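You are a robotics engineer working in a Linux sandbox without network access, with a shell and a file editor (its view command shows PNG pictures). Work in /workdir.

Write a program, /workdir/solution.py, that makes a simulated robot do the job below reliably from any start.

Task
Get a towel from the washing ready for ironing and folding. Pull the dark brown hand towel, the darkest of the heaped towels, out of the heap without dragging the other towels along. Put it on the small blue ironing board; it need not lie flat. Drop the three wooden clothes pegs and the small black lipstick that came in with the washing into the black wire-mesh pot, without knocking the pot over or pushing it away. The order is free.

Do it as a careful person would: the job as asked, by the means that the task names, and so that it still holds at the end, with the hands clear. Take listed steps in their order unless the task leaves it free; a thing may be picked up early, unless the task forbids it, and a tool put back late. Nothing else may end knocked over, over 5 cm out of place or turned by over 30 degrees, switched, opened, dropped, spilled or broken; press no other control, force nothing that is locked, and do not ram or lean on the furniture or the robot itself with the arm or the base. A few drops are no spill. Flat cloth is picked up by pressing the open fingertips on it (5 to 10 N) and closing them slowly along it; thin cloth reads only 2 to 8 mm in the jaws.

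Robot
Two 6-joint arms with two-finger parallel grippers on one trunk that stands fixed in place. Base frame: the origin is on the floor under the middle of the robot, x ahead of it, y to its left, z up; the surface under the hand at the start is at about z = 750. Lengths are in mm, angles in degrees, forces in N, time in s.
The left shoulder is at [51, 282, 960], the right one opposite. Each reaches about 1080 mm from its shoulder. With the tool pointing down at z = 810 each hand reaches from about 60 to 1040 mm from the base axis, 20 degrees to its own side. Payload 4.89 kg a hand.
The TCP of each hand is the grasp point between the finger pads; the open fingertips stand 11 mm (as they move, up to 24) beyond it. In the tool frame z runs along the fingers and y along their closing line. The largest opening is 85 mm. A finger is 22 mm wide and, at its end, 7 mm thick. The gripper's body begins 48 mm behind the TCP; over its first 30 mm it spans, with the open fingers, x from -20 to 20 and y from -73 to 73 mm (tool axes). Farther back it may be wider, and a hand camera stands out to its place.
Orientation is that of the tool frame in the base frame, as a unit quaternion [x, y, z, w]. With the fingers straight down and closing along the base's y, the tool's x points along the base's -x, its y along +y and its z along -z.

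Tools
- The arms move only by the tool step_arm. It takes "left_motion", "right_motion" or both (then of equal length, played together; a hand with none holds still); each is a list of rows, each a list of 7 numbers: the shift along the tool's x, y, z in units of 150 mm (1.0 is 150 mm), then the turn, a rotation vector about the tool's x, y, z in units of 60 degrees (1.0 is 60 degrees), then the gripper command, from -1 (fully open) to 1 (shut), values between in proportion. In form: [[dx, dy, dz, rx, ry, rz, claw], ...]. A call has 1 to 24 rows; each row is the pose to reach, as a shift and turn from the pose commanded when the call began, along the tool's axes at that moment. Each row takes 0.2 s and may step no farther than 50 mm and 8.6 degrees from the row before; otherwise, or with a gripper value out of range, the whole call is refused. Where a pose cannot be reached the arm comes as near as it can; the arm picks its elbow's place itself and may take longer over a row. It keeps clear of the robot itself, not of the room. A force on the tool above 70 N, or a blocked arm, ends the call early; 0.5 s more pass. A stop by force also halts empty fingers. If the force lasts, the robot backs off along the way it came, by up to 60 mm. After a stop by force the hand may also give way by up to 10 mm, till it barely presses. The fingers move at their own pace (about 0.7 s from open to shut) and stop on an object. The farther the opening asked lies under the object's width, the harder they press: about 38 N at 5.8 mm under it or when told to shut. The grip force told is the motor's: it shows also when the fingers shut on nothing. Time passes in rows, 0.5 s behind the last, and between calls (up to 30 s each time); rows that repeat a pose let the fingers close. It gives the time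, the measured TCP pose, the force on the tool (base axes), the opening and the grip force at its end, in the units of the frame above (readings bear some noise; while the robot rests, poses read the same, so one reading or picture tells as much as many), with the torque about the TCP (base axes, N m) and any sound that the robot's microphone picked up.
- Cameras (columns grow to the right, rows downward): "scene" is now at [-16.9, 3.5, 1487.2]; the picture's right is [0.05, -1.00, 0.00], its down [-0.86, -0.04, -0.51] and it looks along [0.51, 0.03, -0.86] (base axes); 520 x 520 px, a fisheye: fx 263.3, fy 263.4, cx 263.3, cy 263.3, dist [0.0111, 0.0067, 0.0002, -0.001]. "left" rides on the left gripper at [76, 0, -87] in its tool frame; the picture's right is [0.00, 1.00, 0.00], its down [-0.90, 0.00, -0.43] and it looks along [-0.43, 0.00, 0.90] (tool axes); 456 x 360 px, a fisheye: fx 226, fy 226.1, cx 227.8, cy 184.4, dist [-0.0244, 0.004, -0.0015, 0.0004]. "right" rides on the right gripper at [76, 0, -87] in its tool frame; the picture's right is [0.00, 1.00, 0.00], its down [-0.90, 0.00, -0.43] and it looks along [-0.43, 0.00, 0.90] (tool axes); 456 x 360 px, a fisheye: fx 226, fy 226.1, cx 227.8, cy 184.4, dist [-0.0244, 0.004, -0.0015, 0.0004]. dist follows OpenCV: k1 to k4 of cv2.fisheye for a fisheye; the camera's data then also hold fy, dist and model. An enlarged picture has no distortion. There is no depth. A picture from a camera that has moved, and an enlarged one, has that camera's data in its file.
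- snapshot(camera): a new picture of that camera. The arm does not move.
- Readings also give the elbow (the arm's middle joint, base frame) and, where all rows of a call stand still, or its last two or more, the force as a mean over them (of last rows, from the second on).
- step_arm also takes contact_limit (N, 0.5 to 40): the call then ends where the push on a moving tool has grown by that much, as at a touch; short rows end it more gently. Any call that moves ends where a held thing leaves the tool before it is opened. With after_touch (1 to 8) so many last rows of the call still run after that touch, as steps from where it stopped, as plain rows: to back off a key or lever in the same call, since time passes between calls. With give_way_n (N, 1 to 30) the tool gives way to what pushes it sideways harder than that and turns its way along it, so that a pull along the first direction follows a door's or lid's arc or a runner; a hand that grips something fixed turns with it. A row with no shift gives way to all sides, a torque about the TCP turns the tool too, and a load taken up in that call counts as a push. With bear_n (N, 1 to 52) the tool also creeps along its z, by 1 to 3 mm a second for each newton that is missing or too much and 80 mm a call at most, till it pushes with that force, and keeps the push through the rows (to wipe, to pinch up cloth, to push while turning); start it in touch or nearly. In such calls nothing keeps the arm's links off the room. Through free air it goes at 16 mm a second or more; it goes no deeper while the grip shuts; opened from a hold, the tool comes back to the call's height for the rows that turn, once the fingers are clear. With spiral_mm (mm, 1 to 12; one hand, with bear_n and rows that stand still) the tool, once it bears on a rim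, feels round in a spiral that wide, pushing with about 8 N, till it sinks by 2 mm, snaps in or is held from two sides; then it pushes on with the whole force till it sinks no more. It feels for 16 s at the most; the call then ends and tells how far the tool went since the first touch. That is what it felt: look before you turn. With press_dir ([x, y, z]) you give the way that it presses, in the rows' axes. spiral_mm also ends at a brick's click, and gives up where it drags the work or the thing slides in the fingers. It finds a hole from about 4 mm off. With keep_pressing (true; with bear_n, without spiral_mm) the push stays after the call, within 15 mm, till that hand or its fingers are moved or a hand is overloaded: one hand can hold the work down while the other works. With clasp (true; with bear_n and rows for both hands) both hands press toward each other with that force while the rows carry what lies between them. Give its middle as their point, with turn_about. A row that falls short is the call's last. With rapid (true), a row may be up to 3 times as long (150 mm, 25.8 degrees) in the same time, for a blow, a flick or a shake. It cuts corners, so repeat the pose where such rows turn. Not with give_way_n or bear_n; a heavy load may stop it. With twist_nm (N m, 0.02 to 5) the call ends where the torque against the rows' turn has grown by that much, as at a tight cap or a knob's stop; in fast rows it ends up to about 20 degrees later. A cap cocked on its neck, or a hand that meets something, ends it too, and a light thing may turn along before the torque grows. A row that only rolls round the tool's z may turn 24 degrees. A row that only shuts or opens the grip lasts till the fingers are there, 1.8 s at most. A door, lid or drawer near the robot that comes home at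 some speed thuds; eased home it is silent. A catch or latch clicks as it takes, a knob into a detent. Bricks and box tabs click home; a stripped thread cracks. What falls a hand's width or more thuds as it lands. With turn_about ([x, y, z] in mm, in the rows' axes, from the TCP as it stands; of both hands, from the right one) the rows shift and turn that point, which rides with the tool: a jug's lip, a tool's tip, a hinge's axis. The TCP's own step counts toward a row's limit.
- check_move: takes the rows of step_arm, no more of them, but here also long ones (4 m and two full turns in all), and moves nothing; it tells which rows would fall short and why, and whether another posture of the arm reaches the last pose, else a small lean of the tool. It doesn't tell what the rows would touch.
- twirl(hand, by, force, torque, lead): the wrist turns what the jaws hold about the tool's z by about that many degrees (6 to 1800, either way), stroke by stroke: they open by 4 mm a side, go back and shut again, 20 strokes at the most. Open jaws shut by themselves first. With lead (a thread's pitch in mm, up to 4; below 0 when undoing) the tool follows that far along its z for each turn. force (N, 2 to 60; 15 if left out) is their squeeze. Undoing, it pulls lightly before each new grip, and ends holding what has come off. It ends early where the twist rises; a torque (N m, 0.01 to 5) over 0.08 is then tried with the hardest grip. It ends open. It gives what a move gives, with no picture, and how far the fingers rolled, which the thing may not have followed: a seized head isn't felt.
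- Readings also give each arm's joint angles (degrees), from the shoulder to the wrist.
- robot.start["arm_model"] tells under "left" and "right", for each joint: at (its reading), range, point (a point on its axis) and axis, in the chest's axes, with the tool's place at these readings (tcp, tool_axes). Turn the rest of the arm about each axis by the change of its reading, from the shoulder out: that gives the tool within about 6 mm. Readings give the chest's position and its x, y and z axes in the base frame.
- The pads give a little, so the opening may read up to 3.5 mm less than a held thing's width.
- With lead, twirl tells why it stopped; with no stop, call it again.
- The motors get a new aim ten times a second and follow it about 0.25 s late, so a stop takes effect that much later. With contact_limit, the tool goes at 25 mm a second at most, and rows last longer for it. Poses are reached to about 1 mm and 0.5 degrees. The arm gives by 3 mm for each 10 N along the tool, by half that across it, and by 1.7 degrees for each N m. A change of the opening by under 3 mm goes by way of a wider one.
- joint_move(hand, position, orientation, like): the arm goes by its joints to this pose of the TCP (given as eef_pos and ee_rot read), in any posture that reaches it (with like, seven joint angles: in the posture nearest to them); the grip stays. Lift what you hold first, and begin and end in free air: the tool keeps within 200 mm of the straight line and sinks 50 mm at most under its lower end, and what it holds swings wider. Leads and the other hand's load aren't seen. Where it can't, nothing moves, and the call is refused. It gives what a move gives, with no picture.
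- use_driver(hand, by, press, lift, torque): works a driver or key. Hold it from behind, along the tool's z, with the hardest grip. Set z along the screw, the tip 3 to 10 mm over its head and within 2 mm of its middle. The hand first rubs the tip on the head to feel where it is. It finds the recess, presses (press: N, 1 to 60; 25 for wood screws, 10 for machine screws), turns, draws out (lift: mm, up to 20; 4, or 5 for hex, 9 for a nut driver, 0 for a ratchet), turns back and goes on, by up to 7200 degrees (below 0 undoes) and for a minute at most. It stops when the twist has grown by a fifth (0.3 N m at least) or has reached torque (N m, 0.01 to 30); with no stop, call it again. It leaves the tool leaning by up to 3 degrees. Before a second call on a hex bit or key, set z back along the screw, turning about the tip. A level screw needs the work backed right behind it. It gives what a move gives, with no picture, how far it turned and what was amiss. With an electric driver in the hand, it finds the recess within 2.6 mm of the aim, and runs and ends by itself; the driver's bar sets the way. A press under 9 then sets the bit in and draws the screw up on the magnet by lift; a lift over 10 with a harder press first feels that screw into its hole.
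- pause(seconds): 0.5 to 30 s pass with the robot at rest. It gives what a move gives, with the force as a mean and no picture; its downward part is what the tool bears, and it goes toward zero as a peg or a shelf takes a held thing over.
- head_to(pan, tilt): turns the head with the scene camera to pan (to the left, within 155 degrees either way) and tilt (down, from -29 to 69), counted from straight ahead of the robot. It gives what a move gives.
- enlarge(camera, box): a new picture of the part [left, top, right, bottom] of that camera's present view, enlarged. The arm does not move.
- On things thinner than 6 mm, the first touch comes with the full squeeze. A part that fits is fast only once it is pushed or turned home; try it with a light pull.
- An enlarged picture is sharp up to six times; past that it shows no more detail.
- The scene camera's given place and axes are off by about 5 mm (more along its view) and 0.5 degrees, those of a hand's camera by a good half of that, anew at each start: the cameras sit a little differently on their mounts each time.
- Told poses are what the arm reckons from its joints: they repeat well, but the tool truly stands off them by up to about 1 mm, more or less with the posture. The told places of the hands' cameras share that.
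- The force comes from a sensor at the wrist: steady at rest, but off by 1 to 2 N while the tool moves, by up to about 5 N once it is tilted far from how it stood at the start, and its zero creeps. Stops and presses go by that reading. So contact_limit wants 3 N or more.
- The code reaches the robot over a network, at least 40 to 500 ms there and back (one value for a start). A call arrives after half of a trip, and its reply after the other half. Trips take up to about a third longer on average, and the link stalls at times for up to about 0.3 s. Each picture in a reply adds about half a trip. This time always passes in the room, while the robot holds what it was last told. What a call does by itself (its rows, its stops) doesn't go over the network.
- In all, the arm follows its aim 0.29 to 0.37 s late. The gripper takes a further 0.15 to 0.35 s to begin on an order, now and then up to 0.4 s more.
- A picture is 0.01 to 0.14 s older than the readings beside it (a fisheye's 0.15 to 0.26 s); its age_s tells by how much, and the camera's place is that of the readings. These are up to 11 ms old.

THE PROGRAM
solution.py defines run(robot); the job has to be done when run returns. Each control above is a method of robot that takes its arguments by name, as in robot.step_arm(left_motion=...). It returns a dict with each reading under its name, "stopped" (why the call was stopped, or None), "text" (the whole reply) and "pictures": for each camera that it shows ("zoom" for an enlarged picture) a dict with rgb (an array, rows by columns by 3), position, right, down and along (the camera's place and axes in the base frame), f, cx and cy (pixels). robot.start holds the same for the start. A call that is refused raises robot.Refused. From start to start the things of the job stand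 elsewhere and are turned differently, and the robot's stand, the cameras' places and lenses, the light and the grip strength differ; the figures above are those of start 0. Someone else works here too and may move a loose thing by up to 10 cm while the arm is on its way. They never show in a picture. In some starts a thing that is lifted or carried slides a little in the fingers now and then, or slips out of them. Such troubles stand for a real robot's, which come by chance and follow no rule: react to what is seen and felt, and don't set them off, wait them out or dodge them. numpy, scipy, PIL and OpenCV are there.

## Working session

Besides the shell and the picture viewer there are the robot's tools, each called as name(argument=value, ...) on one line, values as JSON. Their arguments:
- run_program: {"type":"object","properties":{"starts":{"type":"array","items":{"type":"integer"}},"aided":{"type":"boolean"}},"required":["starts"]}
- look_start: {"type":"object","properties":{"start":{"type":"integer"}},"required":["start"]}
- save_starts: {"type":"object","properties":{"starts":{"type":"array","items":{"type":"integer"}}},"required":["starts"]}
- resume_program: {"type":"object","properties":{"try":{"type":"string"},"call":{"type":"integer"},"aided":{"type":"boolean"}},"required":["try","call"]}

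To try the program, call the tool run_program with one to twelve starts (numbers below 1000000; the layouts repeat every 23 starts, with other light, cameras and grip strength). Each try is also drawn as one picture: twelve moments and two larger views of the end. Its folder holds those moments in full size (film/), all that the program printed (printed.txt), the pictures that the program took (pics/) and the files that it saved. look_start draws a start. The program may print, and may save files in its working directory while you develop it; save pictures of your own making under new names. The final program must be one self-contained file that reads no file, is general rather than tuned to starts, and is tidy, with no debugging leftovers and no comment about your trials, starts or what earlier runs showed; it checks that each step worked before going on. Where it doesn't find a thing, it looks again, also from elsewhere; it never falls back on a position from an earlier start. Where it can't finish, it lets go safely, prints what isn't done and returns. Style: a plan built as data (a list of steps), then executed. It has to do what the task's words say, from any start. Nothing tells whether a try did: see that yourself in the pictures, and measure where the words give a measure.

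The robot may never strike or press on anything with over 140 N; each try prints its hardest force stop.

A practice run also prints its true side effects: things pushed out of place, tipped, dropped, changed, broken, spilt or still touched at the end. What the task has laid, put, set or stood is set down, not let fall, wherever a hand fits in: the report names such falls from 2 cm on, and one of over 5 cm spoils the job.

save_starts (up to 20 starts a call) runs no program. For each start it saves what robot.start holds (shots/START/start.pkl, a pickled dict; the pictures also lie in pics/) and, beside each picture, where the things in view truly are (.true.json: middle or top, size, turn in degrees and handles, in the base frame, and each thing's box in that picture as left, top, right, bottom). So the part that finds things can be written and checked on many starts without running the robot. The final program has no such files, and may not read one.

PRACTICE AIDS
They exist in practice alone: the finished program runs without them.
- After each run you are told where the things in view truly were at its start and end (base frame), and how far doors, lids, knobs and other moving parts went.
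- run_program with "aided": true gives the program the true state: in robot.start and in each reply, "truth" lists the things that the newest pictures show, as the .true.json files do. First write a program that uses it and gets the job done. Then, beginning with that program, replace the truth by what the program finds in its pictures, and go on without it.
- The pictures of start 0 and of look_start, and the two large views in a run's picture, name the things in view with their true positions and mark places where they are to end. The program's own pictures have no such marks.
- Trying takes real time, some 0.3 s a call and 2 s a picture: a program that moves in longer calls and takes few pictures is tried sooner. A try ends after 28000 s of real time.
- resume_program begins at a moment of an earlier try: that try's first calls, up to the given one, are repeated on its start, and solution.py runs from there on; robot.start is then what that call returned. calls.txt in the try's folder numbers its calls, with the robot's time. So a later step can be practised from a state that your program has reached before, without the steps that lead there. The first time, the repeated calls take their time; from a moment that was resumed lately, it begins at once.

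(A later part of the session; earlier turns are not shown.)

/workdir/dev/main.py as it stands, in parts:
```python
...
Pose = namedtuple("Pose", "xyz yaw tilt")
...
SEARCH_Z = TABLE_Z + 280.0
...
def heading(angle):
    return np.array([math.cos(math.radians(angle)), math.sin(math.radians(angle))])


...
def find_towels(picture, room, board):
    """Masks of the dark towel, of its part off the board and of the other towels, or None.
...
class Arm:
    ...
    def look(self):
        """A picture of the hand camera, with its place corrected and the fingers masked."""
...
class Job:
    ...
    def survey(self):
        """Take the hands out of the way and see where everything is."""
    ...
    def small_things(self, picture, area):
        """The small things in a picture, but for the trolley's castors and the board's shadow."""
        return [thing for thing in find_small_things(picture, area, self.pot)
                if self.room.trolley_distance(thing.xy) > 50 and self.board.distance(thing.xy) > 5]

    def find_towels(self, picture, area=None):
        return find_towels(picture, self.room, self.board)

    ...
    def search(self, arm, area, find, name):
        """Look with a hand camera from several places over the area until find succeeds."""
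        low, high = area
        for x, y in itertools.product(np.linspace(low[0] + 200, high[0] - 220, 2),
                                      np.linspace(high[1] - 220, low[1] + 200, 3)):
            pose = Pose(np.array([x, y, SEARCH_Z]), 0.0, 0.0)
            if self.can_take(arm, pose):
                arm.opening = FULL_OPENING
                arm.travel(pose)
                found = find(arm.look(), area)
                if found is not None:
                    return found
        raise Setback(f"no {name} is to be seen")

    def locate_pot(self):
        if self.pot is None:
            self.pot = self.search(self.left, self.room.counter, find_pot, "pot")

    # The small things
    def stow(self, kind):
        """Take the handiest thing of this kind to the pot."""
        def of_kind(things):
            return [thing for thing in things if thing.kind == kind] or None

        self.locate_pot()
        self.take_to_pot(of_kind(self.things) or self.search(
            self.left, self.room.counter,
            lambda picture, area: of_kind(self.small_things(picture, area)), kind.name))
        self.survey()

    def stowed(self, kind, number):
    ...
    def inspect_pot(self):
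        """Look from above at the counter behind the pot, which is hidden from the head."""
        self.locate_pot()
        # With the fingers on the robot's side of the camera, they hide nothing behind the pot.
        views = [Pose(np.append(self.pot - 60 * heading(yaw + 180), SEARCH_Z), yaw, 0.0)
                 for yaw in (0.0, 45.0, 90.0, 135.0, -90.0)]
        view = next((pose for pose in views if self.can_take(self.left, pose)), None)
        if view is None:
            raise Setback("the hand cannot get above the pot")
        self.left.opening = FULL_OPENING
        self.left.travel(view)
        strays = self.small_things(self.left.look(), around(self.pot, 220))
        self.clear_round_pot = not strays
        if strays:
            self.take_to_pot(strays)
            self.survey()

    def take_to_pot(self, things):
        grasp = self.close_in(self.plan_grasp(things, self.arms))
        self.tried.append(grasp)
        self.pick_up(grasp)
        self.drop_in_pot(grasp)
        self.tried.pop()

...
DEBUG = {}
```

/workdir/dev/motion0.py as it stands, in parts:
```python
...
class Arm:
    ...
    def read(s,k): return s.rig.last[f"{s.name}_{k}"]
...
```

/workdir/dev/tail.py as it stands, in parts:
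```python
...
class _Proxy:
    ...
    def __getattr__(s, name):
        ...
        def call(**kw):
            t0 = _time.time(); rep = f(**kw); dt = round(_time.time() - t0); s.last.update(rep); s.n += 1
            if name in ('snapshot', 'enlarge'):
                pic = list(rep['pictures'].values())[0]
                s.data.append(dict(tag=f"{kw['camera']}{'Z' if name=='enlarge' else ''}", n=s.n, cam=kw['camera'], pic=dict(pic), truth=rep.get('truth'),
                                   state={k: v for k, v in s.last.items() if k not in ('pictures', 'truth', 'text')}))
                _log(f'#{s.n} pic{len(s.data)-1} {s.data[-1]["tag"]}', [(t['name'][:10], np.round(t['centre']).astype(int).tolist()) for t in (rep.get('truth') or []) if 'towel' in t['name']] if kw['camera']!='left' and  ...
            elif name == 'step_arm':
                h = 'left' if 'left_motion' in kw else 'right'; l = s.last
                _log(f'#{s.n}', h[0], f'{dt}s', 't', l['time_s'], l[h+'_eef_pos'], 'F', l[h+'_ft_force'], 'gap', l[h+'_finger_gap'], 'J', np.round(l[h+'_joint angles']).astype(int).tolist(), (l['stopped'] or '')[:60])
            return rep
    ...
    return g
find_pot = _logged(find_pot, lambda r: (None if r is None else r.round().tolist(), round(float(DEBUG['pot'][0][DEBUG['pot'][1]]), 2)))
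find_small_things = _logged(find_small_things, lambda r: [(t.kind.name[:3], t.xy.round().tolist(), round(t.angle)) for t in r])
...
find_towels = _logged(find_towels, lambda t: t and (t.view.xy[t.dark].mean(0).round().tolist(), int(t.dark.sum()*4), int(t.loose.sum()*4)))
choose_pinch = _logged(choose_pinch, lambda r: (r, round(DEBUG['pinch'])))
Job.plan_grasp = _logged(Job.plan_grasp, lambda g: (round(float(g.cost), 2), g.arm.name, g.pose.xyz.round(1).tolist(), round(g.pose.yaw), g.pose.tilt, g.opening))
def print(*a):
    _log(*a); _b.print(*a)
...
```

run_program(starts=[24,25,26,27,28,29,30,31], aided=true)

```text
start 24: the program ran to its end; ended at 104 s after 47 calls; force stops 0; side effects: none; picture: runs/011_start24/film.png
truly, at the start (base frame, mm): dark brown hand towel middle [888.0, -501.0, 763.0], its own corners [[971.0, -634.0, 753.0], [686.0, -534.0, 754.0], [736.0, -584.0, 754.0], [949.0, -659.0, 759.0]], 27% lying open; table ironing board top [870.0, -40.0, 800.0], turned -90.0 degrees; clothes peg middle [527.0, -238.0, 755.0], turned 11.0 degrees; pen pot middle [529.0, 317.0, 799.0], turned 3.0 degrees; clothes peg middle [460.0, 130.0, 755.0], turned 69.0 degrees; clothes peg middle [569.0, -88.0, 755.0], turned -24.0 degrees; black lipstick middle [586.0, 208.0, 757.0], turned -124.0 degrees; clothes peg jaw middle [523.0, -246.0, 755.0], turned to -0.0 degrees (shut 0.0, open 17.0); clothes peg jaw middle [465.0, 122.0, 755.0], turned to -0.0 degrees (shut 0.0, open 17.0); slate grey hand towel middle [766.0, -573.0, 816.0], its own corners [[920.0, -529.0, 837.0], [568.0, -546.0, 735.0], [609.0, -687.0, 819.0], [939.0, -715.0, 753.0]], 26% lying open; clothes peg jaw middle [561.0, -93.0, 755.0], turned to -0.0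 degrees (shut 0.0, open 17.0)
truly, at the end (base frame, mm): dark brown hand towel middle [863.0, -64.0, 826.0], its own corners [[872.0, -183.0, 803.0], [715.0, -1.0, 803.0], [766.0, -112.0, 826.0], [922.0, -196.0, 816.0]], 21% lying open; clothes peg middle [527.0, -238.0, 755.0], turned 11.0 degrees; pen pot middle [529.0, 317.0, 799.0], turned 3.0 degrees; clothes peg middle [460.0, 130.0, 755.0], turned 69.0 degrees; clothes peg middle [569.0, -88.0, 755.0], turned -24.0 degrees; black lipstick middle [586.0, 208.0, 757.0], turned -124.0 degrees; clear box lid middle [453.0, -838.0, 833.0], turned to -0.0 degrees (shut 0.0, open 100.0); black brush case middle [458.0, -760.0, 788.0], turned -90.0 degrees; grey make-up box middle [458.0, -824.0, 786.0], turned -90.0 degrees
truly, parts that move: clothes peg jaw turns from 0 (shut) to 17 (open) degrees: -0 at the start, -0 to -0 on the way, -0 at the end; clothes peg jaw turns from 0 (shut) to 17 (open) degrees: -0 at the start, -0 to -0 on the way, -0 at the end; clothes peg jaw turns from 0 (shut) to 17 (open) degrees: -0 at the start, -0 to -0 on the way, -0 at the end; clothes peg jaw turns from 0 (shut) to 17 (open) degrees: -0 at the start, -0 to -0 on the way, -0 at the end; clear box lid turns from 0 (shut) to 100 (open) degrees: -0 at the start, -0 to -0 on the way, -0 at the end; top white drawer unit drawer slides from 0 (shut) to 475 (open) mm: 0 at the start, 0 to 0 on the way, 0 at the end
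INJECTED lift 880 [ 846.  -401.3  891.2] 0.0
Setback in the step to put the dark towel on the ironing board: it slipped out of the fingers.
The job is done.
calls 47 sim 102.8 real 2126

start 25: the program ran to its end; ended at 60 s after 58 calls; force stops 1, the hardest at 832 N; side effects: none; picture: runs/011_start25/film.png
truly, at the start (base frame, mm): dark brown hand towel middle [838.0, -451.0, 763.0], its own corners [[921.0, -584.0, 753.0], [636.0, -484.0, 754.0], [686.0, -534.0, 754.0], [899.0, -609.0, 759.0]], 27% lying open; table ironing board top [820.0, 10.0, 800.0], turned -90.0 degrees; clothes peg middle [380.0, -138.0, 755.0], turned 42.0 degrees; pen pot middle [600.0, 344.0, 799.0], turned 168.0 degrees; clothes peg middle [579.0, 89.0, 755.0], turned -84.0 degrees; clothes peg middle [398.0, 141.0, 755.0], turned -150.0 degrees; black lipstick middle [496.0, 141.0, 757.0], turned 68.0 degrees; cream trolley middle [838.0, 625.0, 1132.0], turned -90.0 degrees; clothes peg jaw middle [570.0, 94.0, 755.0], turned to -0.0 degrees (shut 0.0, open 17.0); trolley castor middle [657.0, 533.0, 778.0], turned to 0.0 degrees (shut 0.0, open 360.0); trolley wheel middle [652.0, 533.0, 765.0], turned to 0.0 degrees (shut 0.0, open 360.0); table ironing board middle [820.0, 60.0, 775.0], turned -90.0 degrees; clothes peg jaw middle [381.0, -148.0, 755.0], turned to -0.0 degrees (shut 0.0, open 17.0); clothes peg jaw middle [399.0, 150.0, 755.0], turned to -0.0 degrees (shut 0.0, open 17.0)
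truly, at the end (base frame, mm): dark brown hand towel middle [829.0, -367.0, 768.0], its own corners [[911.0, -558.0, 753.0], [681.0, -319.0, 754.0], [690.0, -325.0, 760.0], [900.0, -547.0, 767.0]], 26% lying open; table ironing board top [820.0, 10.0, 800.0], turned -90.0 degrees; clothes peg middle [380.0, -138.0, 755.0], turned 42.0 degrees; pen pot middle [600.0, 344.0, 799.0], turned 168.0 degrees; clothes peg middle [579.0, 89.0, 755.0], turned -84.0 degrees; clothes peg middle [398.0, 141.0, 755.0], turned -150.0 degrees; black lipstick middle [496.0, 141.0, 757.0], turned 68.0 degrees
truly, parts that move: clothes peg jaw turns from 0 (shut) to 17 (open) degrees: -0 at the start, -0 to -0 on the way, -0 at the end; trolley castor turns from 0 (shut) to 360 (open) degrees: 0 at the start, 0 to 0 on the way, 0 at the end; trolley wheel turns from 0 (shut) to 360 (open) degrees: 0 at the start, 0 to 0 on the way, 0 at the end; clothes peg jaw turns from 0 (shut) to 17 (open) degrees: -0 at the start, -0 to -0 on the way, -0 at the end; clothes peg jaw turns from 0 (shut) to 17 (open) degrees: -0 at the start, -0 to -0 on the way, -0 at the end; clear box lid turns from 0 (shut) to 100 (open) degrees: -0 at the start, -0 to -0 on the way, -0 at the end; top white drawer unit drawer slides from 0 (shut) to 475 (open) mm: 0 at the start, 0 to 0 on the way, 0 at the end
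INJECTED lift 950 [ 677.3   46.5 1386.5] 3.2
Setback in the step to put the dark towel on the ironing board: the right hand did not get there (the held thing left the tool).
Setback in the step to put the dark towel on the ironing board: the robot refused: row 1 steps farther than a row can; nothing moved.
Setback in the step to put the dark towel on the ironing board: the robot refused: row 1 steps farther than a row can; nothing moved.
Setback in the step to put the dark towel on the ironing board: the robot refused: row 1 steps farther than a row can; nothing moved.
Setback in the step to put the dark towel on the ironing board: the robot refused: row 1 steps farther than a row can; nothing moved.
Setback in the step to take the hands clear: the robot refused: row 1 steps farther than a row can; nothing moved.
Setback in the step to take the hands clear: the robot refused: row 1 steps farther than a row can; nothing moved.
Not done: put the dark towel on the ironing board; take the hands clear.
calls 38 sim 59.6 real 2503

start 26: the program ran to its end; ended at 116 s after 49 calls; force stops 0; side effects: none; picture: runs/011_start26/film.png
truly, at the start (base frame, mm): dark brown hand towel middle [938.0, -451.0, 763.0], its own corners [[1021.0, -584.0, 753.0], [736.0, -484.0, 754.0], [786.0, -534.0, 754.0], [999.0, -609.0, 759.0]], 27% lying open; table ironing board top [920.0, 10.0, 800.0], turned -90.0 degrees; clothes peg middle [710.0, -52.0, 755.0], turned 118.0 degrees; pen pot middle [647.0, 430.0, 799.0], turned 153.0 degrees; clothes peg middle [468.0, 139.0, 755.0], turned 17.0 degrees; clothes peg middle [474.0, 249.0, 755.0], turned 111.0 degrees; black lipstick middle [495.0, 79.0, 757.0], turned -90.0 degrees; clothes peg jaw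 middle [483.0, 246.0, 755.0], turned to -0.0 degrees (shut 0.0, open 17.0); clothes peg jaw middle [465.0, 130.0, 755.0], turned to -0.0 degrees (shut 0.0, open 17.0); clothes peg jaw middle [719.0, -53.0, 755.0], turned to -0.0 degrees (shut 0.0, open 17.0); trolley castor middle [757.0, 533.0, 778.0], turned to 0.0 degrees (shut 0.0, open 360.0); trolley wheel middle [752.0, 533.0, 765.0], turned to 0.0 degrees (shut 0.0, open 360.0)
truly, at the end (base frame, mm): dark brown hand towel middle [842.0, -37.0, 827.0], its own corners [[959.0, -91.0, 817.0], [903.0, -88.0, 803.0], [821.0, -192.0, 818.0], [936.0, -76.0, 851.0]], 20% lying open; clothes peg middle [710.0, -52.0, 755.0], turned 118.0 degrees; pen pot middle [647.0, 430.0, 799.0], turned 153.0 degrees; clothes peg middle [468.0, 139.0, 755.0], turned 17.0 degrees; clothes peg middle [474.0, 249.0, 755.0], turned 111.0 degrees; black lipstick middle [495.0, 79.0, 757.0], turned -90.0 degrees; clear box lid middle [503.0, -788.0, 833.0], turned to -0.0 degrees (shut 0.0, open 100.0); black brush case middle [508.0, -710.0, 788.0], turned -90.0 degrees; grey make-up box middle [508.0, -774.0, 786.0], turned -90.0 degrees; clothes peg jaw middle [483.0, 246.0, 755.0], turned to -0.0 degrees (shut 0.0, open 17.0); clear storage box middle [505.0, -788.0, 790.0], turned -90.0 degrees
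truly, parts that move: clothes peg jaw turns from 0 (shut) to 17 (open) degrees: -0 at the start, -0 to -0 on the way, -0 at the end; clothes peg jaw turns from 0 (shut) to 17 (open) degrees: -0 at the start, -0 to -0 on the way, -0 at the end; clothes peg jaw turns from 0 (shut) to 17 (open) degrees: -0 at the start, -0 to -0 on the way, -0 at the end; trolley castor turns from 0 (shut) to 360 (open) degrees: 0 at the start, 0 to 0 on the way, 0 at the end; trolley wheel turns from 0 (shut) to 360 (open) degrees: 0 at the start, 0 to 0 on the way, 0 at the end; clear box lid turns from 0 (shut) to 100 (open) degrees: -0 at the start, -0 to -0 on the way, -0 at the end; clothes peg jaw turns from 0 (shut) to 17 (open) degrees: -0 at the start, -0 to -0 on the way, -0 at the end; top white drawer unit drawer slides from 0 (shut) to 475 (open) mm: 0 at the start, 0 to 0 on the way, 0 at the end
INJECTED lift 1020 [ 904.4 -368.2 1021.4] 0.0
Setback in the step to put the dark towel on the ironing board: it slipped out of the fingers.
The job is done.
calls 49 sim 114.8 real 2053

start 27: the program ran to its end; ended at 169 s after 74 calls; force stops 0; side effects: none; picture: runs/011_start27/film.png
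truly, at the start (base frame, mm): dark brown hand towel middle [838.0, -451.0, 763.0], its own corners [[921.0, -584.0, 753.0], [636.0, -484.0, 754.0], [686.0, -534.0, 754.0], [899.0, -609.0, 759.0]], 27% lying open; table ironing board top [820.0, 10.0, 800.0], turned -90.0 degrees; clothes peg middle [386.0, 119.0, 755.0], turned -107.0 degrees; pen pot middle [445.0, 419.0, 799.0], turned -95.0 degrees; clothes peg middle [583.0, 87.0, 755.0], turned -156.0 degrees; clothes peg middle [529.0, 187.0, 755.0], turned -104.0 degrees; black lipstick middle [579.0, 336.0, 757.0], turned -94.0 degrees; cream trolley middle [838.0, 625.0, 1132.0], turned -90.0 degrees; trolley castor middle [657.0, 533.0, 778.0], turned to 0.0 degrees (shut 0.0, open 360.0); trolley wheel middle [652.0, 533.0, 765.0], turned to 0.0 degrees (shut 0.0, open 360.0); clothes peg jaw middle [585.0, 96.0, 755.0], turned to -0.0 degrees (shut 0.0, open 17.0); clothes peg jaw middle [522.0, 194.0, 755.0], turned to -0.0 degrees (shut 0.0, open 17.0); table ironing board middle [820.0, 60.0, 775.0], turned -90.0 degrees; clothes peg jaw middle [381.0, 126.0, 755.0], turned to -0.0 degrees (shut 0.0, open 17.0); trolley castor middle [657.0, 717.0, 778.0], turned to 0.0 degrees (shut 0.0, open 360.0); trolley wheel middle [652.0, 717.0, 765.0], turned to 0.0 degrees (shut 0.0, open 360.0)
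truly, at the end (base frame, mm): dark brown hand towel middle [805.0, -18.0, 829.0], its own corners [[806.0, -150.0, 808.0], [765.0, -30.0, 850.0], [656.0, -50.0, 846.0], [972.0, -70.0, 810.0]], 19% lying open; table ironing board top [820.0, 10.0, 800.0], turned -90.0 degrees; clothes peg middle [386.0, 119.0, 755.0], turned -107.0 degrees; pen pot middle [445.0, 419.0, 799.0], turned -95.0 degrees; clothes peg middle [583.0, 87.0, 755.0], turned -156.0 degrees; clothes peg middle [529.0, 187.0, 755.0], turned -104.0 degrees; black lipstick middle [579.0, 336.0, 757.0], turned -94.0 degrees; clear box lid middle [403.0, -788.0, 833.0], turned to -0.0 degrees (shut 0.0, open 100.0); black brush case middle [408.0, -710.0, 788.0], turned -90.0 degrees; grey make-up box middle [408.0, -774.0, 786.0], turned -90.0 degrees; clear storage box middle [405.0, -788.0, 790.0], turned -90.0 degrees
truly, parts that move: trolley castor turns from 0 (shut) to 360 (open) degrees: 0 at the start, 0 to 0 on the way, 0 at the end; trolley wheel turns from 0 (shut) to 360 (open) degrees: 0 at the start, 0 to 0 on the way, 0 at the end; clothes peg jaw turns from 0 (shut) to 17 (open) degrees: -0 at the start, -0 to -0 on the way, -0 at the end; clothes peg jaw turns from 0 (shut) to 17 (open) degrees: -0 at the start, -0 to -0 on the way, -0 at the end; clothes peg jaw turns from 0 (shut) to 17 (open) degrees: -0 at the start, -0 to -0 on the way, -0 at the end; trolley castor turns from 0 (shut) to 360 (open) degrees: 0 at the start, 0 to 0 on the way, 0 at the end; trolley wheel turns from 0 (shut) to 360 (open) degrees: 0 at the start, 0 to 0 on the way, 0 at the end; trolley wheel turns from 0 (shut) to 360 (open) degrees: 0 at the start, 0 to 0 on the way, 0 at the end
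INJECTED lift 1100 [ 801.6 -372.  1107.9] 0.0
Setback in the step to put the dark towel on the ironing board: it slipped out of the fingers.
The job is done.
calls 74 sim 167.1 real 2343

start 28: the program ran to its end; ended at 112 s after 51 calls; force stops 0; side effects: none; picture: runs/011_start28/film.png
truly, at the start (base frame, mm): dark brown hand towel middle [838.0, -451.0, 763.0], its own corners [[921.0, -584.0, 753.0], [636.0, -484.0, 754.0], [686.0, -534.0, 754.0], [899.0, -609.0, 759.0]], 27% lying open; table ironing board top [820.0, 10.0, 800.0], turned -90.0 degrees; clothes peg middle [408.0, -1.0, 755.0], turned 19.0 degrees; pen pot middle [495.0, 449.0, 799.0], turned 92.0 degrees; clothes peg middle [537.0, -24.0, 755.0], turned -102.0 degrees; clothes peg middle [597.0, -24.0, 755.0], turned 109.0 degrees; black lipstick middle [636.0, 216.0, 757.0], turned -97.0 degrees; clothes peg jaw middle [530.0, -17.0, 755.0], turned to -0.0 degrees (shut 0.0, open 17.0); clothes peg jaw middle [606.0, -27.0, 755.0], turned to -0.0 degrees (shut 0.0, open 17.0); clothes peg jaw middle [405.0, -10.0, 755.0], turned to -0.0 degrees (shut 0.0, open 17.0)
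truly, at the end (base frame, mm): dark brown hand towel middle [800.0, -48.0, 827.0], its own corners [[769.0, -215.0, 787.0], [680.0, -95.0, 805.0], [689.0, -38.0, 857.0], [818.0, -172.0, 811.0]], 21% lying open; clothes peg middle [408.0, -1.0, 755.0], turned 19.0 degrees; pen pot middle [495.0, 449.0, 799.0], turned 92.0 degrees; clothes peg middle [537.0, -24.0, 755.0], turned -102.0 degrees; clothes peg middle [597.0, -24.0, 755.0], turned 109.0 degrees; black lipstick middle [636.0, 216.0, 757.0], turned -97.0 degrees; clear box lid middle [403.0, -788.0, 833.0], turned to -0.0 degrees (shut 0.0, open 100.0); black brush case middle [408.0, -710.0, 788.0], turned -90.0 degrees; grey make-up box middle [408.0, -774.0, 786.0], turned -90.0 degrees; clear storage box middle [405.0, -788.0, 790.0], turned -90.0 degrees
truly, parts that move: clothes peg jaw turns from 0 (shut) to 17 (open) degrees: -0 at the start, -0 to -0 on the way, -0 at the end; clothes peg jaw turns from 0 (shut) to 17 (open) degrees: -0 at the start, -0 to -0 on the way, -0 at the end; clothes peg jaw turns from 0 (shut) to 17 (open) degrees: -0 at the start, -0 to -0 on the way, -0 at the end; clear box lid turns from 0 (shut) to 100 (open) degrees: -0 at the start, -0 to -0 on the way, -0 at the end; clothes peg jaw turns from 0 (shut) to 17 (open) degrees: -0 at the start, -0 to -0 on the way, -0 at the end; top white drawer unit drawer slides from 0 (shut) to 475 (open) mm: 0 at the start, 0 to 0 on the way, 0 at the end; second white drawer unit drawer slides from 0 (shut) to 475 (open) mm: -0 at the start, -0 to -0 on the way, -0 at the end
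INJECTED lift 1165 [ 801.6 -374.3 1166.2] 0.0
Setback in the step to put the dark towel on the ironing board: it slipped out of the fingers.
The job is done.
calls 51 sim 110.6 real 2054

start 29: the program ran to its end; ended at 107 s after 51 calls; force stops 0; side effects: none; picture: runs/011_start29/film.png
truly, at the start (base frame, mm): dark brown hand towel middle [938.0, -501.0, 763.0], its own corners [[1021.0, -634.0, 753.0], [736.0, -534.0, 754.0], [786.0, -583.0, 754.0], [1000.0, -659.0, 759.0]], 27% lying open; table ironing board top [920.0, -40.0, 800.0], turned -90.0 degrees; clothes peg middle [604.0, 32.0, 755.0], turned 105.0 degrees; pen pot middle [562.0, 364.0, 799.0], turned -106.0 degrees; clothes peg middle [718.0, 19.0, 755.0], turned 8.0 degrees; clothes peg middle [550.0, -137.0, 755.0], turned -32.0 degrees; black lipstick middle [698.0, 194.0, 757.0], turned 59.0 degrees; slate grey hand towel middle [816.0, -573.0, 816.0], its own corners [[970.0, -529.0, 837.0], [618.0, -546.0, 735.0], [659.0, -687.0, 819.0], [989.0, -715.0, 753.0]], 26% lying open; clothes peg jaw middle [541.0, -141.0, 755.0], turned to -0.0 degrees (shut 0.0, open 17.0); trolley castor middle [757.0, 483.0, 778.0], turned to 0.0 degrees (shut 0.0, open 360.0); trolley wheel middle [752.0, 483.0, 765.0], turned to 0.0 degrees (shut 0.0, open 360.0); cream trolley middle [938.0, 575.0, 1132.0], turned -90.0 degrees; clothes peg jaw middle [612.0, 29.0, 755.0], turned to -0.0 degrees (shut 0.0, open 17.0)
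truly, at the end (base frame, mm): dark brown hand towel middle [876.0, -37.0, 827.0], its own corners [[976.0, -77.0, 807.0], [821.0, -195.0, 804.0], [866.0, -200.0, 804.0], [978.0, -69.0, 810.0]], 20% lying open; table ironing board top [920.0, -40.0, 800.0], turned -90.0 degrees; clothes peg middle [604.0, 32.0, 755.0], turned 105.0 degrees; pen pot middle [562.0, 364.0, 799.0], turned -106.0 degrees; clothes peg middle [718.0, 19.0, 755.0], turned 8.0 degrees; clothes peg middle [550.0, -137.0, 755.0], turned -32.0 degrees; black lipstick middle [698.0, 194.0, 757.0], turned 59.0 degrees; clear box lid middle [503.0, -838.0, 833.0], turned to -0.0 degrees (shut 0.0, open 100.0); black brush case middle [508.0, -760.0, 788.0], turned -90.0 degrees; grey make-up box middle [508.0, -824.0, 786.0], turned -90.0 degrees
truly, parts that move: clothes peg jaw turns from 0 (shut) to 17 (open) degrees: -0 at the start, -0 to -0 on the way, -0 at the end; trolley castor turns from 0 (shut) to 360 (open) degrees: 0 at the start, 0 to 0 on the way, 0 at the end; trolley wheel turns from 0 (shut) to 360 (open) degrees: 0 at the start, 0 to 0 on the way, 0 at the end; clothes peg jaw turns from 0 (shut) to 17 (open) degrees: -0 at the start, -0 to -0 on the way, -0 at the end; clear box lid turns from 0 (shut) to 100 (open) degrees: -0 at the start, -0 to -0 on the way, -0 at the end; clothes peg jaw turns from 0 (shut) to 17 (open) degrees: -0 at the start, -0 to -0 on the way, -0 at the end; top white drawer unit drawer slides from 0 (shut) to 475 (open) mm: 0 at the start, 0 to 0 on the way, 0 at the end; clothes peg jaw turns from 0 (shut) to 17 (open) degrees: -0 at the start, -0 to -0 on the way, -0 at the end
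INJECTED carry 0.35 [ 887.7 -337.3 1180.2] 0.0
Setback in the step to put the dark towel on the ironing board: it slipped out of the fingers.
The job is done.
calls 51 sim 106.3 real 2006

start 30: the program ran to its end; ended at 159 s after 74 calls; force stops 0; side effects: none; picture: runs/011_start30/film.png
truly, at the start (base frame, mm): dark brown hand towel middle [888.0, -451.0, 763.0], its own corners [[971.0, -584.0, 753.0], [686.0, -484.0, 754.0], [736.0, -534.0, 754.0], [949.0, -609.0, 759.0]], 27% lying open; table ironing board top [870.0, 10.0, 800.0], turned -90.0 degrees; clothes peg middle [494.0, 176.0, 755.0], turned -174.0 degrees; pen pot middle [705.0, 386.0, 799.0], turned -42.0 degrees; clothes peg middle [477.0, 204.0, 755.0], turned 179.0 degrees; clothes peg middle [459.0, -134.0, 755.0], turned -72.0 degrees; black lipstick middle [678.0, 167.0, 757.0], turned 162.0 degrees; clothes peg jaw middle [483.0, 212.0, 755.0], turned to -0.0 degrees (shut 0.0, open 17.0); clothes peg jaw middle [499.0, 185.0, 755.0], turned to -0.0 degrees (shut 0.0, open 17.0); slate grey hand towel middle [766.0, -523.0, 816.0], its own corners [[920.0, -479.0, 837.0], [568.0, -496.0, 735.0], [609.0, -637.0, 819.0], [939.0, -665.0, 753.0]], 26% lying open; clothes peg jaw middle [450.0, -131.0, 755.0], turned to -0.0 degrees (shut 0.0, open 17.0); dark mauve bath towel middle [793.0, -594.0, 792.0], its own corners [[975.0, -470.0, 778.0], [635.0, -736.0, 753.0], [578.0, -659.0, 808.0], [906.0, -391.0, 849.0]], 11% lying open; table ironing board middle [870.0, 60.0, 775.0], turned -90.0 degrees
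truly, at the end (base frame, mm): dark brown hand towel middle [873.0, -23.0, 830.0], its own corners [[847.0, -58.0, 803.0], [845.0, 25.0, 820.0], [966.0, -203.0, 800.0], [878.0, 32.0, 870.0]], 22% lying open; clothes peg middle [494.0, 176.0, 755.0], turned -174.0 degrees; pen pot middle [705.0, 386.0, 799.0], turned -42.0 degrees; clothes peg middle [477.0, 204.0, 755.0], turned 179.0 degrees; clothes peg middle [459.0, -134.0, 755.0], turned -72.0 degrees; black lipstick middle [678.0, 167.0, 757.0], turned 162.0 degrees; clear box lid middle [453.0, -788.0, 833.0], turned to -0.0 degrees (shut 0.0, open 100.0); black brush case middle [458.0, -710.0, 788.0], turned -90.0 degrees; grey make-up box middle [458.0, -774.0, 786.0], turned -90.0 degrees; clear storage box middle [455.0, -788.0, 790.0], turned -90.0 degrees
truly, parts that move: clothes peg jaw turns from 0 (shut) to 17 (open) degrees: -0 at the start, -0 to -0 on the way, -0 at the end; clothes peg jaw turns from 0 (shut) to 17 (open) degrees: -0 at the start, -0 to -0 on the way, -0 at the end; clothes peg jaw turns from 0 (shut) to 17 (open) degrees: -0 at the start, -0 to -0 on the way, -0 at the end; clear box lid turns from 0 (shut) to 100 (open) degrees: -0 at the start, -0 to -0 on the way, -0 at the end; clothes peg jaw turns from 0 (shut) to 17 (open) degrees: -0 at the start, -0 to -0 on the way, -0 at the end; top white drawer unit drawer slides from 0 (shut) to 475 (open) mm: 0 at the start, 0 to 0 on the way, 0 at the end; second white drawer unit drawer slides from 0 (shut) to 475 (open) mm: -0 at the start, -0 to -0 on the way, -0 at the end
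INJECTED carry 0.65 [ 841.2 -175.9 1179.5] 0.0
Setback in the step to put the dark towel on the ironing board: it slipped out of the fingers.
The job is done.
calls 74 sim 157.8 real 2177

start 31: the program ran to its end; ended at 58 s after 28 calls; force stops 0; side effects: none; picture: runs/011_start31/film.png
truly, at the start (base frame, mm): dark brown hand towel middle [938.0, -501.0, 763.0], its own corners [[1021.0, -634.0, 753.0], [736.0, -534.0, 754.0], [786.0, -584.0, 754.0], [999.0, -659.0, 759.0]], 27% lying open; table ironing board top [920.0, -40.0, 800.0], turned -90.0 degrees; clothes peg middle [609.0, -189.0, 755.0], turned -143.0 degrees; pen pot middle [525.0, 162.0, 799.0], turned -61.0 degrees; clothes peg middle [610.0, -70.0, 755.0], turned -143.0 degrees; clothes peg middle [510.0, -61.0, 755.0], turned 101.0 degrees; black lipstick middle [630.0, 310.0, 757.0], turned 105.0 degrees; slate grey hand towel middle [816.0, -573.0, 816.0], its own corners [[970.0, -529.0, 837.0], [618.0, -546.0, 735.0], [659.0, -687.0, 819.0], [989.0, -715.0, 753.0]], 26% lying open; dark mauve bath towel middle [843.0, -644.0, 792.0], its own corners [[1025.0, -520.0, 778.0], [685.0, -786.0, 753.0], [628.0, -709.0, 808.0], [956.0, -441.0, 849.0]], 11% lying open; clothes peg jaw middle [609.0, -180.0, 755.0], turned to -0.0 degrees (shut 0.0, open 17.0); clothes peg jaw middle [519.0, -65.0, 755.0], turned to -0.0 degrees (shut 0.0, open 17.0); clothes peg jaw middle [610.0, -61.0, 755.0], turned to -0.0 degrees (shut 0.0, open 17.0)
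truly, at the end (base frame, mm): dark brown hand towel middle [883.0, -141.0, 830.0], its own corners [[918.0, -78.0, 804.0], [810.0, -120.0, 803.0], [813.0, -297.0, 754.0], [1037.0, -140.0, 804.0]], 21% lying open; table ironing board top [920.0, -40.0, 800.0], turned -90.0 degrees; clothes peg middle [609.0, -189.0, 755.0], turned -143.0 degrees; pen pot middle [525.0, 162.0, 799.0], turned -61.0 degrees; clothes peg middle [610.0, -70.0, 755.0], turned -143.0 degrees; clothes peg middle [510.0, -61.0, 755.0], turned 101.0 degrees; black lipstick middle [630.0, 310.0, 757.0], turned 105.0 degrees; clear box lid middle [503.0, -838.0, 833.0], turned to -0.0 degrees (shut 0.0, open 100.0); black brush case middle [508.0, -760.0, 788.0], turned -90.0 degrees; grey make-up box middle [508.0, -824.0, 786.0], turned -90.0 degrees
truly, parts that move: clothes peg jaw turns from 0 (shut) to 17 (open) degrees: -0 at the start, -0 to -0 on the way, -0 at the end; clothes peg jaw turns from 0 (shut) to 17 (open) degrees: -0 at the start, -0 to -0 on the way, -0 at the end; clothes peg jaw turns from 0 (shut) to 17 (open) degrees: -0 at the start, -0 to -0 on the way, -0 at the end; clear box lid turns from 0 (shut) to 100 (open) degrees: -0 at the start, -0 to -0 on the way, -0 at the end; clothes peg jaw turns from 0 (shut) to 17 (open) degrees: -0 at the start, -0 to -0 on the way, -0 at the end; top white drawer unit drawer slides from 0 (shut) to 475 (open) mm: 0 at the start, 0 to 0 on the way, 0 at the end
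INJECTED carry 1.0 [ 875.9 -139.9 1180.1] 0.0
Setback in the step to put the dark towel on the ironing board: it slipped out of the fingers.
The job is done.
calls 28 sim 56.5 real 1325
```

```bash
cd /workdir; cut -c1-260 runs/011_start25/log.txt | head -60; cut -c1-220 runs/011_start25/calls.txt | head -40
```

```text
#1 r 4s t 3.1 [479.9, -619.8, 1180.3] F [-0.5, 0.5, 0.2] gap 85.3 J [-42, -6, 0, 90, 84, 90, -42] 
#2 l 3s t 5.2 [479.8, 359.8, 1179.8] F [0.4, 0.5, -0.2] gap 85.3 J [-10, -12, 0, 95, 83, 90, -10] 
#4 pic0 scene [('dark brown', [838, -451, 763]), ('slate grey', [716, -523, 816])]
    find_board ([675.0, -195.0], [987.5, 302.5], 138697)
    find_towels ([827.0, -398.0], 33900, 26072)
#5 pic1 sceneZ 
    find_pot ([610.0, 344.0], 0.84)
    find_small_things [('clo', [385.0, -143.0], 43), ('clo', [582.0, 87.0], -86), ('clo', [405.0, 145.0], 31), ('lip', [505.0, 141.0], 66), ('lip', [674.0, 544.0], 47)]
#6 r 6s t 10.9 [755.6, -389.0, 999.1] F [-0.7, 0.2, 0.0] gap 66.4 J [-8, 28, 0, 75, 104, 90, -11] 
#7 pic2 right [('dark brown', [838, -451, 763]), ('slate grey', [716, -523, 816]), ('dark mauve', [743, -594, 792]), ('mauve grey', [784, -670, 827])]
    find_towels ([830.0, -378.0], 27160, 20124)
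    choose_pinch ((array([ 798., -347.]), -12), 16)
#8 r 3s t 13.1 [798.5, -346.8, 910.6] F [-0.2, -0.2, 0.2] gap 66.4 J [-5, 38, 0, 73, 111, 90, 7] 
#9 r 7s t 17.1 [798.0, -346.9, 833.0] F [-0.6, 0.1, 0.1] gap 66.4 J [-5, 43, 0, 77, 120, 90, 7] 
#10 r 52s t 20.1 [798.2, -347.3, 784.9] F [-0.6, 0.0, 2.8] gap 66.4 J [-5, 47, 0, 78, 124, 90, 8] stopped in row 13 (right hand): the force on the tool change
#11 r 117s t 22.7 [798.2, -348.6, 786.1] F [-2.4, -4.3, 8.3] gap 44.8 J [-5, 47, 0, 78, 125, 91, 7] 
#12 r 214s t 26.3 [798.3, -349.1, 789.4] F [0.2, -4.2, 7.6] gap 16.0 J [-5, 46, 0, 78, 125, 90, 7] 
#13 r 89s t 28.4 [798.2, -349.1, 790.2] F [-0.4, -3.7, 7.1] gap 13.2 J [-5, 46, 0, 78, 125, 90, 7] 
#14 r 119s t 30.1 [797.1, -352.5, 858.2] F [-0.4, -1.4, -1.5] gap 12.0 J [-5, 41, 0, 76, 117, 90, 4] 
#15 r 134s t 31.9 [797.6, -356.0, 934.7] F [-0.6, -1.1, -2.2] gap 12.0 J [-6, 37, 0, 71, 108, 90, 0] 
#16 r 83s t 33.0 [797.9, -358.7, 963.1] F [-0.8, -0.6, -2.9] gap 12.0 J [-6, 36, 0, 69, 104, 90, -1] 
#17 r 289s t 34.8 [676.7, 24.2, 1027.1] F [-32.1, 36.4, 0.2] gap 6.4 J [22, 38, 0, 56, 92, 78, 8] stopped in row 3 (right hand): the force on the tool passed 
#18 r 207s t 36.3 [677.3, 46.5, 1386.5] F [1.9, 4.5, 0.8] gap 3.2 J [8, 31, 0, 62, 127, -7, 5] 
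INJECTED lift 950 [ 677.3   46.5 1386.5] 3.2
Setback in the step to put the dark towel on the ironing board: the right hand did not get there (the held thing left the tool).
Setback in the step to put the dark towel on the ironing board: the robot refused: row 1 steps farther than a row can; nothing moved.
Setback in the step to put the dark towel on the ironing board: the robot refused: row 1 steps farther than a row can; nothing moved.
Setback in the step to put the dark towel on the ironing board: the robot refused: row 1 steps farther than a row can; nothing moved.
Setback in the step to put the dark towel on the ironing board: the robot refused: row 1 steps farther than a row can; nothing moved.
Setback in the step to take the hands clear: the robot refused: row 1 steps farther than a row can; nothing moved.
Setback in the step to take the hands clear: the robot refused: row 1 steps farther than a row can; nothing moved.
Not done: put the dark towel on the ironing board; take the hands clear.
calls 38 sim 59.6 real 2503
1 3.1 s step_arm
2 5.2 s step_arm
3 6.5 s head_to
4 6.6 s snapshot
5 7.0 s enlarge
6 10.9 s step_arm
7 11.0 s snapshot
8 13.1 s step_arm
9 17.1 s step_arm
10 20.1 s step_arm
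11 22.7 s step_arm
12 26.3 s step_arm
13 28.4 s step_arm
14 30.1 s step_arm
15 31.9 s step_arm
16 33.0 s step_arm
17 34.8 s step_arm
18 36.3 s step_arm
19 37.5 s pause
20 38.6 s pause
21 39.9 s pause
22 41.0 s pause
23 42.2 s pause
24 43.4 s pause
25 44.5 s pause
26 45.7 s pause
27 46.8 s pause
28 48.0 s pause
29 49.1 s pause
30 50.4 s pause
31 51.5 s pause
32 52.7 s pause
33 53.9 s pause
34 55.0 s pause
35 56.2 s pause
36 57.3 s pause
37 58.5 s pause
38 59.6 s pause
```

View /workdir/runs/011_start25/film.png

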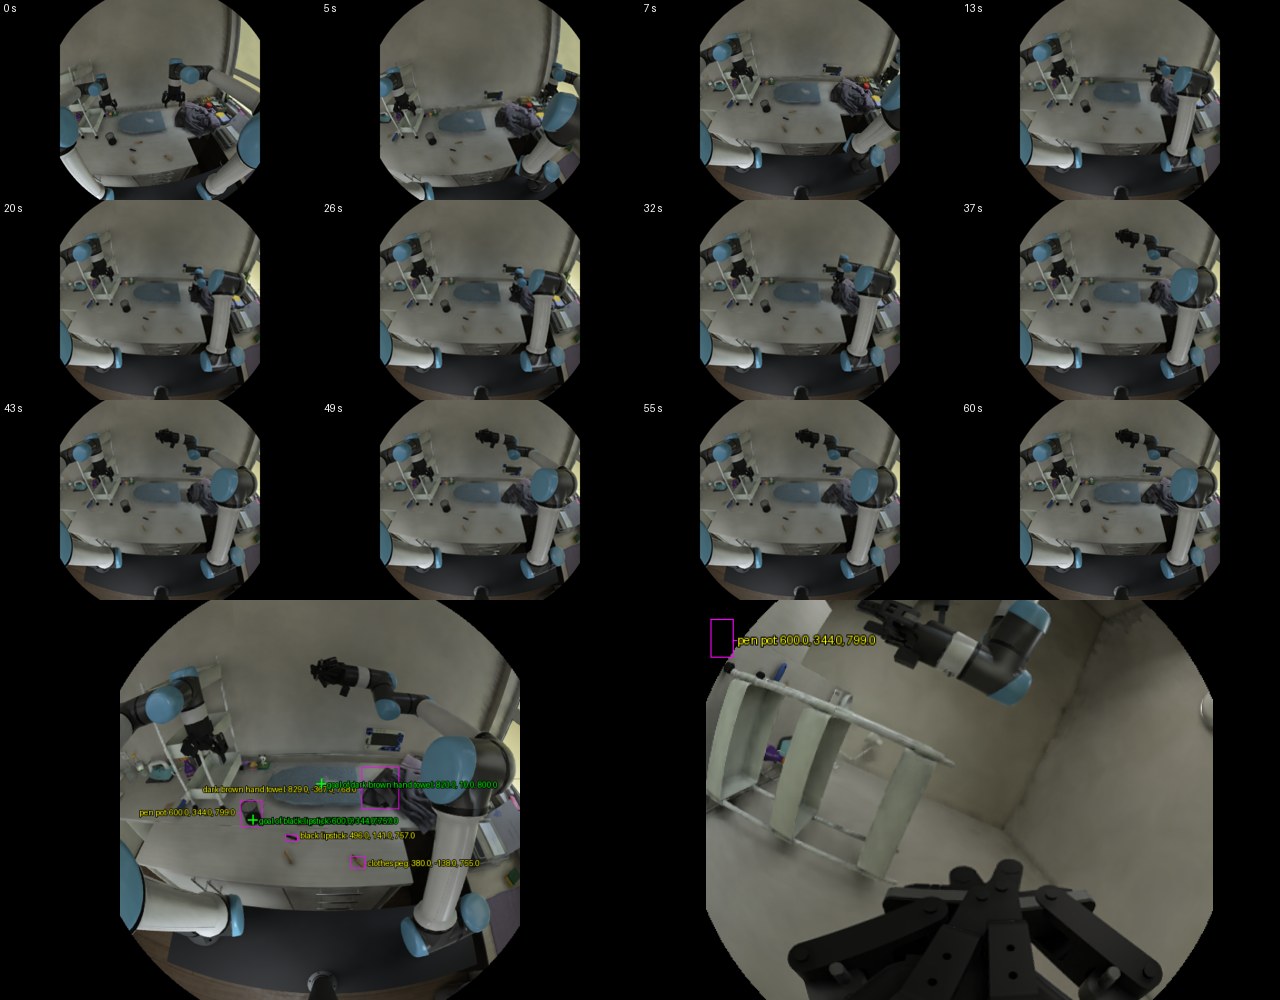

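```bash
cd /workdir && cp dev/main.py dev/main_dbg.py && python3 - <<'EOF'
import re
p='dev/main.py'; s=open(p).read()
s=''.join(l for l in s.splitlines(True) if 'DEBUG' not in l).rstrip('\n')+'\n'
def rep(a,b):
    global s
    assert s.count(a)==1,(s.count(a),a); s=s.replace(a,b)
rep("def find_towels(self, picture, area=None):","def find_towels(self, picture):")
rep("found = find(arm.look(), area)","found = find(arm.look())")
rep("""            self.pot = self.search(self.left, self.room.counter, find_pot, "pot")
""","""            counter = self.room.counter
            self.pot = self.search(self.left, counter, partial(find_pot, area=counter), "pot")
""")
rep("""        self.locate_pot()
        self.take_to_pot(of_kind(self.things) or self.search(
            self.left, self.room.counter,
            lambda picture, area: of_kind(self.small_things(picture, area)), kind.name))
        self.survey()
""","""        def find(picture):
            return of_kind(self.small_things(picture, self.room.counter))

        self.locate_pot()
        self.take_to_pot(of_kind(self.things)
                         or self.search(self.left, self.room.counter, find, kind.name))
        self.survey()
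""")
rep("""        # With the fingers on the robot's side of the camera, they hide nothing behind the pot.
        views = [Pose(np.append(self.pot - 60 * heading(yaw + 180), SEARCH_Z), yaw, 0.0)
""","""        # The fingers go beyond the pot, so that the camera stands right over it.
        views = [Pose(np.append(self.pot + 60 * heading(yaw), SEARCH_Z), yaw, 0.0)
""")
open(p,'w').write(s)
t=open('dev/tail.py').read()
t=t.replace("lambda r: (None if r is None else r.round().tolist(), round(float(DEBUG['pot'][0][DEBUG['pot'][1]]), 2)))","lambda r: None if r is None else r.round().tolist())")
t=t.replace("lambda r: (r, round(DEBUG['pinch'])))","lambda r: r)")
t=t.replace("t0 = _time.time(); rep = f(**kw); dt","t0 = _time.time()\n            try: rep = f(**kw)\n            except s.Refused as e:\n                print('REFUSED', name, round(_time.time() - t0), 's', e); raise\n            dt")
open('dev/tail.py','w').write('\n\n'+t.lstrip('\n'))
EOF
grep -n DEBUG dev/main.py dev/tail.py; awk 'length>100' dev/main.py; python3 -m pyflakes dev/main.py 2>&1 | head; tail -5 dev/main.py; cat dev/main.py dev/tail.py > solution.py; python3 -c "import solution"; python3 -c "
print([(s,s%23) for s in (92,93,95,96,99,105,107,108,110,111,113,114)])"
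```

```text
python3.13: No module named pyflakes
def run(robot):
    job = Job(robot)
    undone = execute(make_plan(job), job.recover)
    print("Not done: " + "; ".join(undone) + "." if undone else "The job is done.")
[(92, 0), (93, 1), (95, 3), (96, 4), (99, 7), (105, 13), (107, 15), (108, 16), (110, 18), (111, 19), (113, 21), (114, 22)]
```

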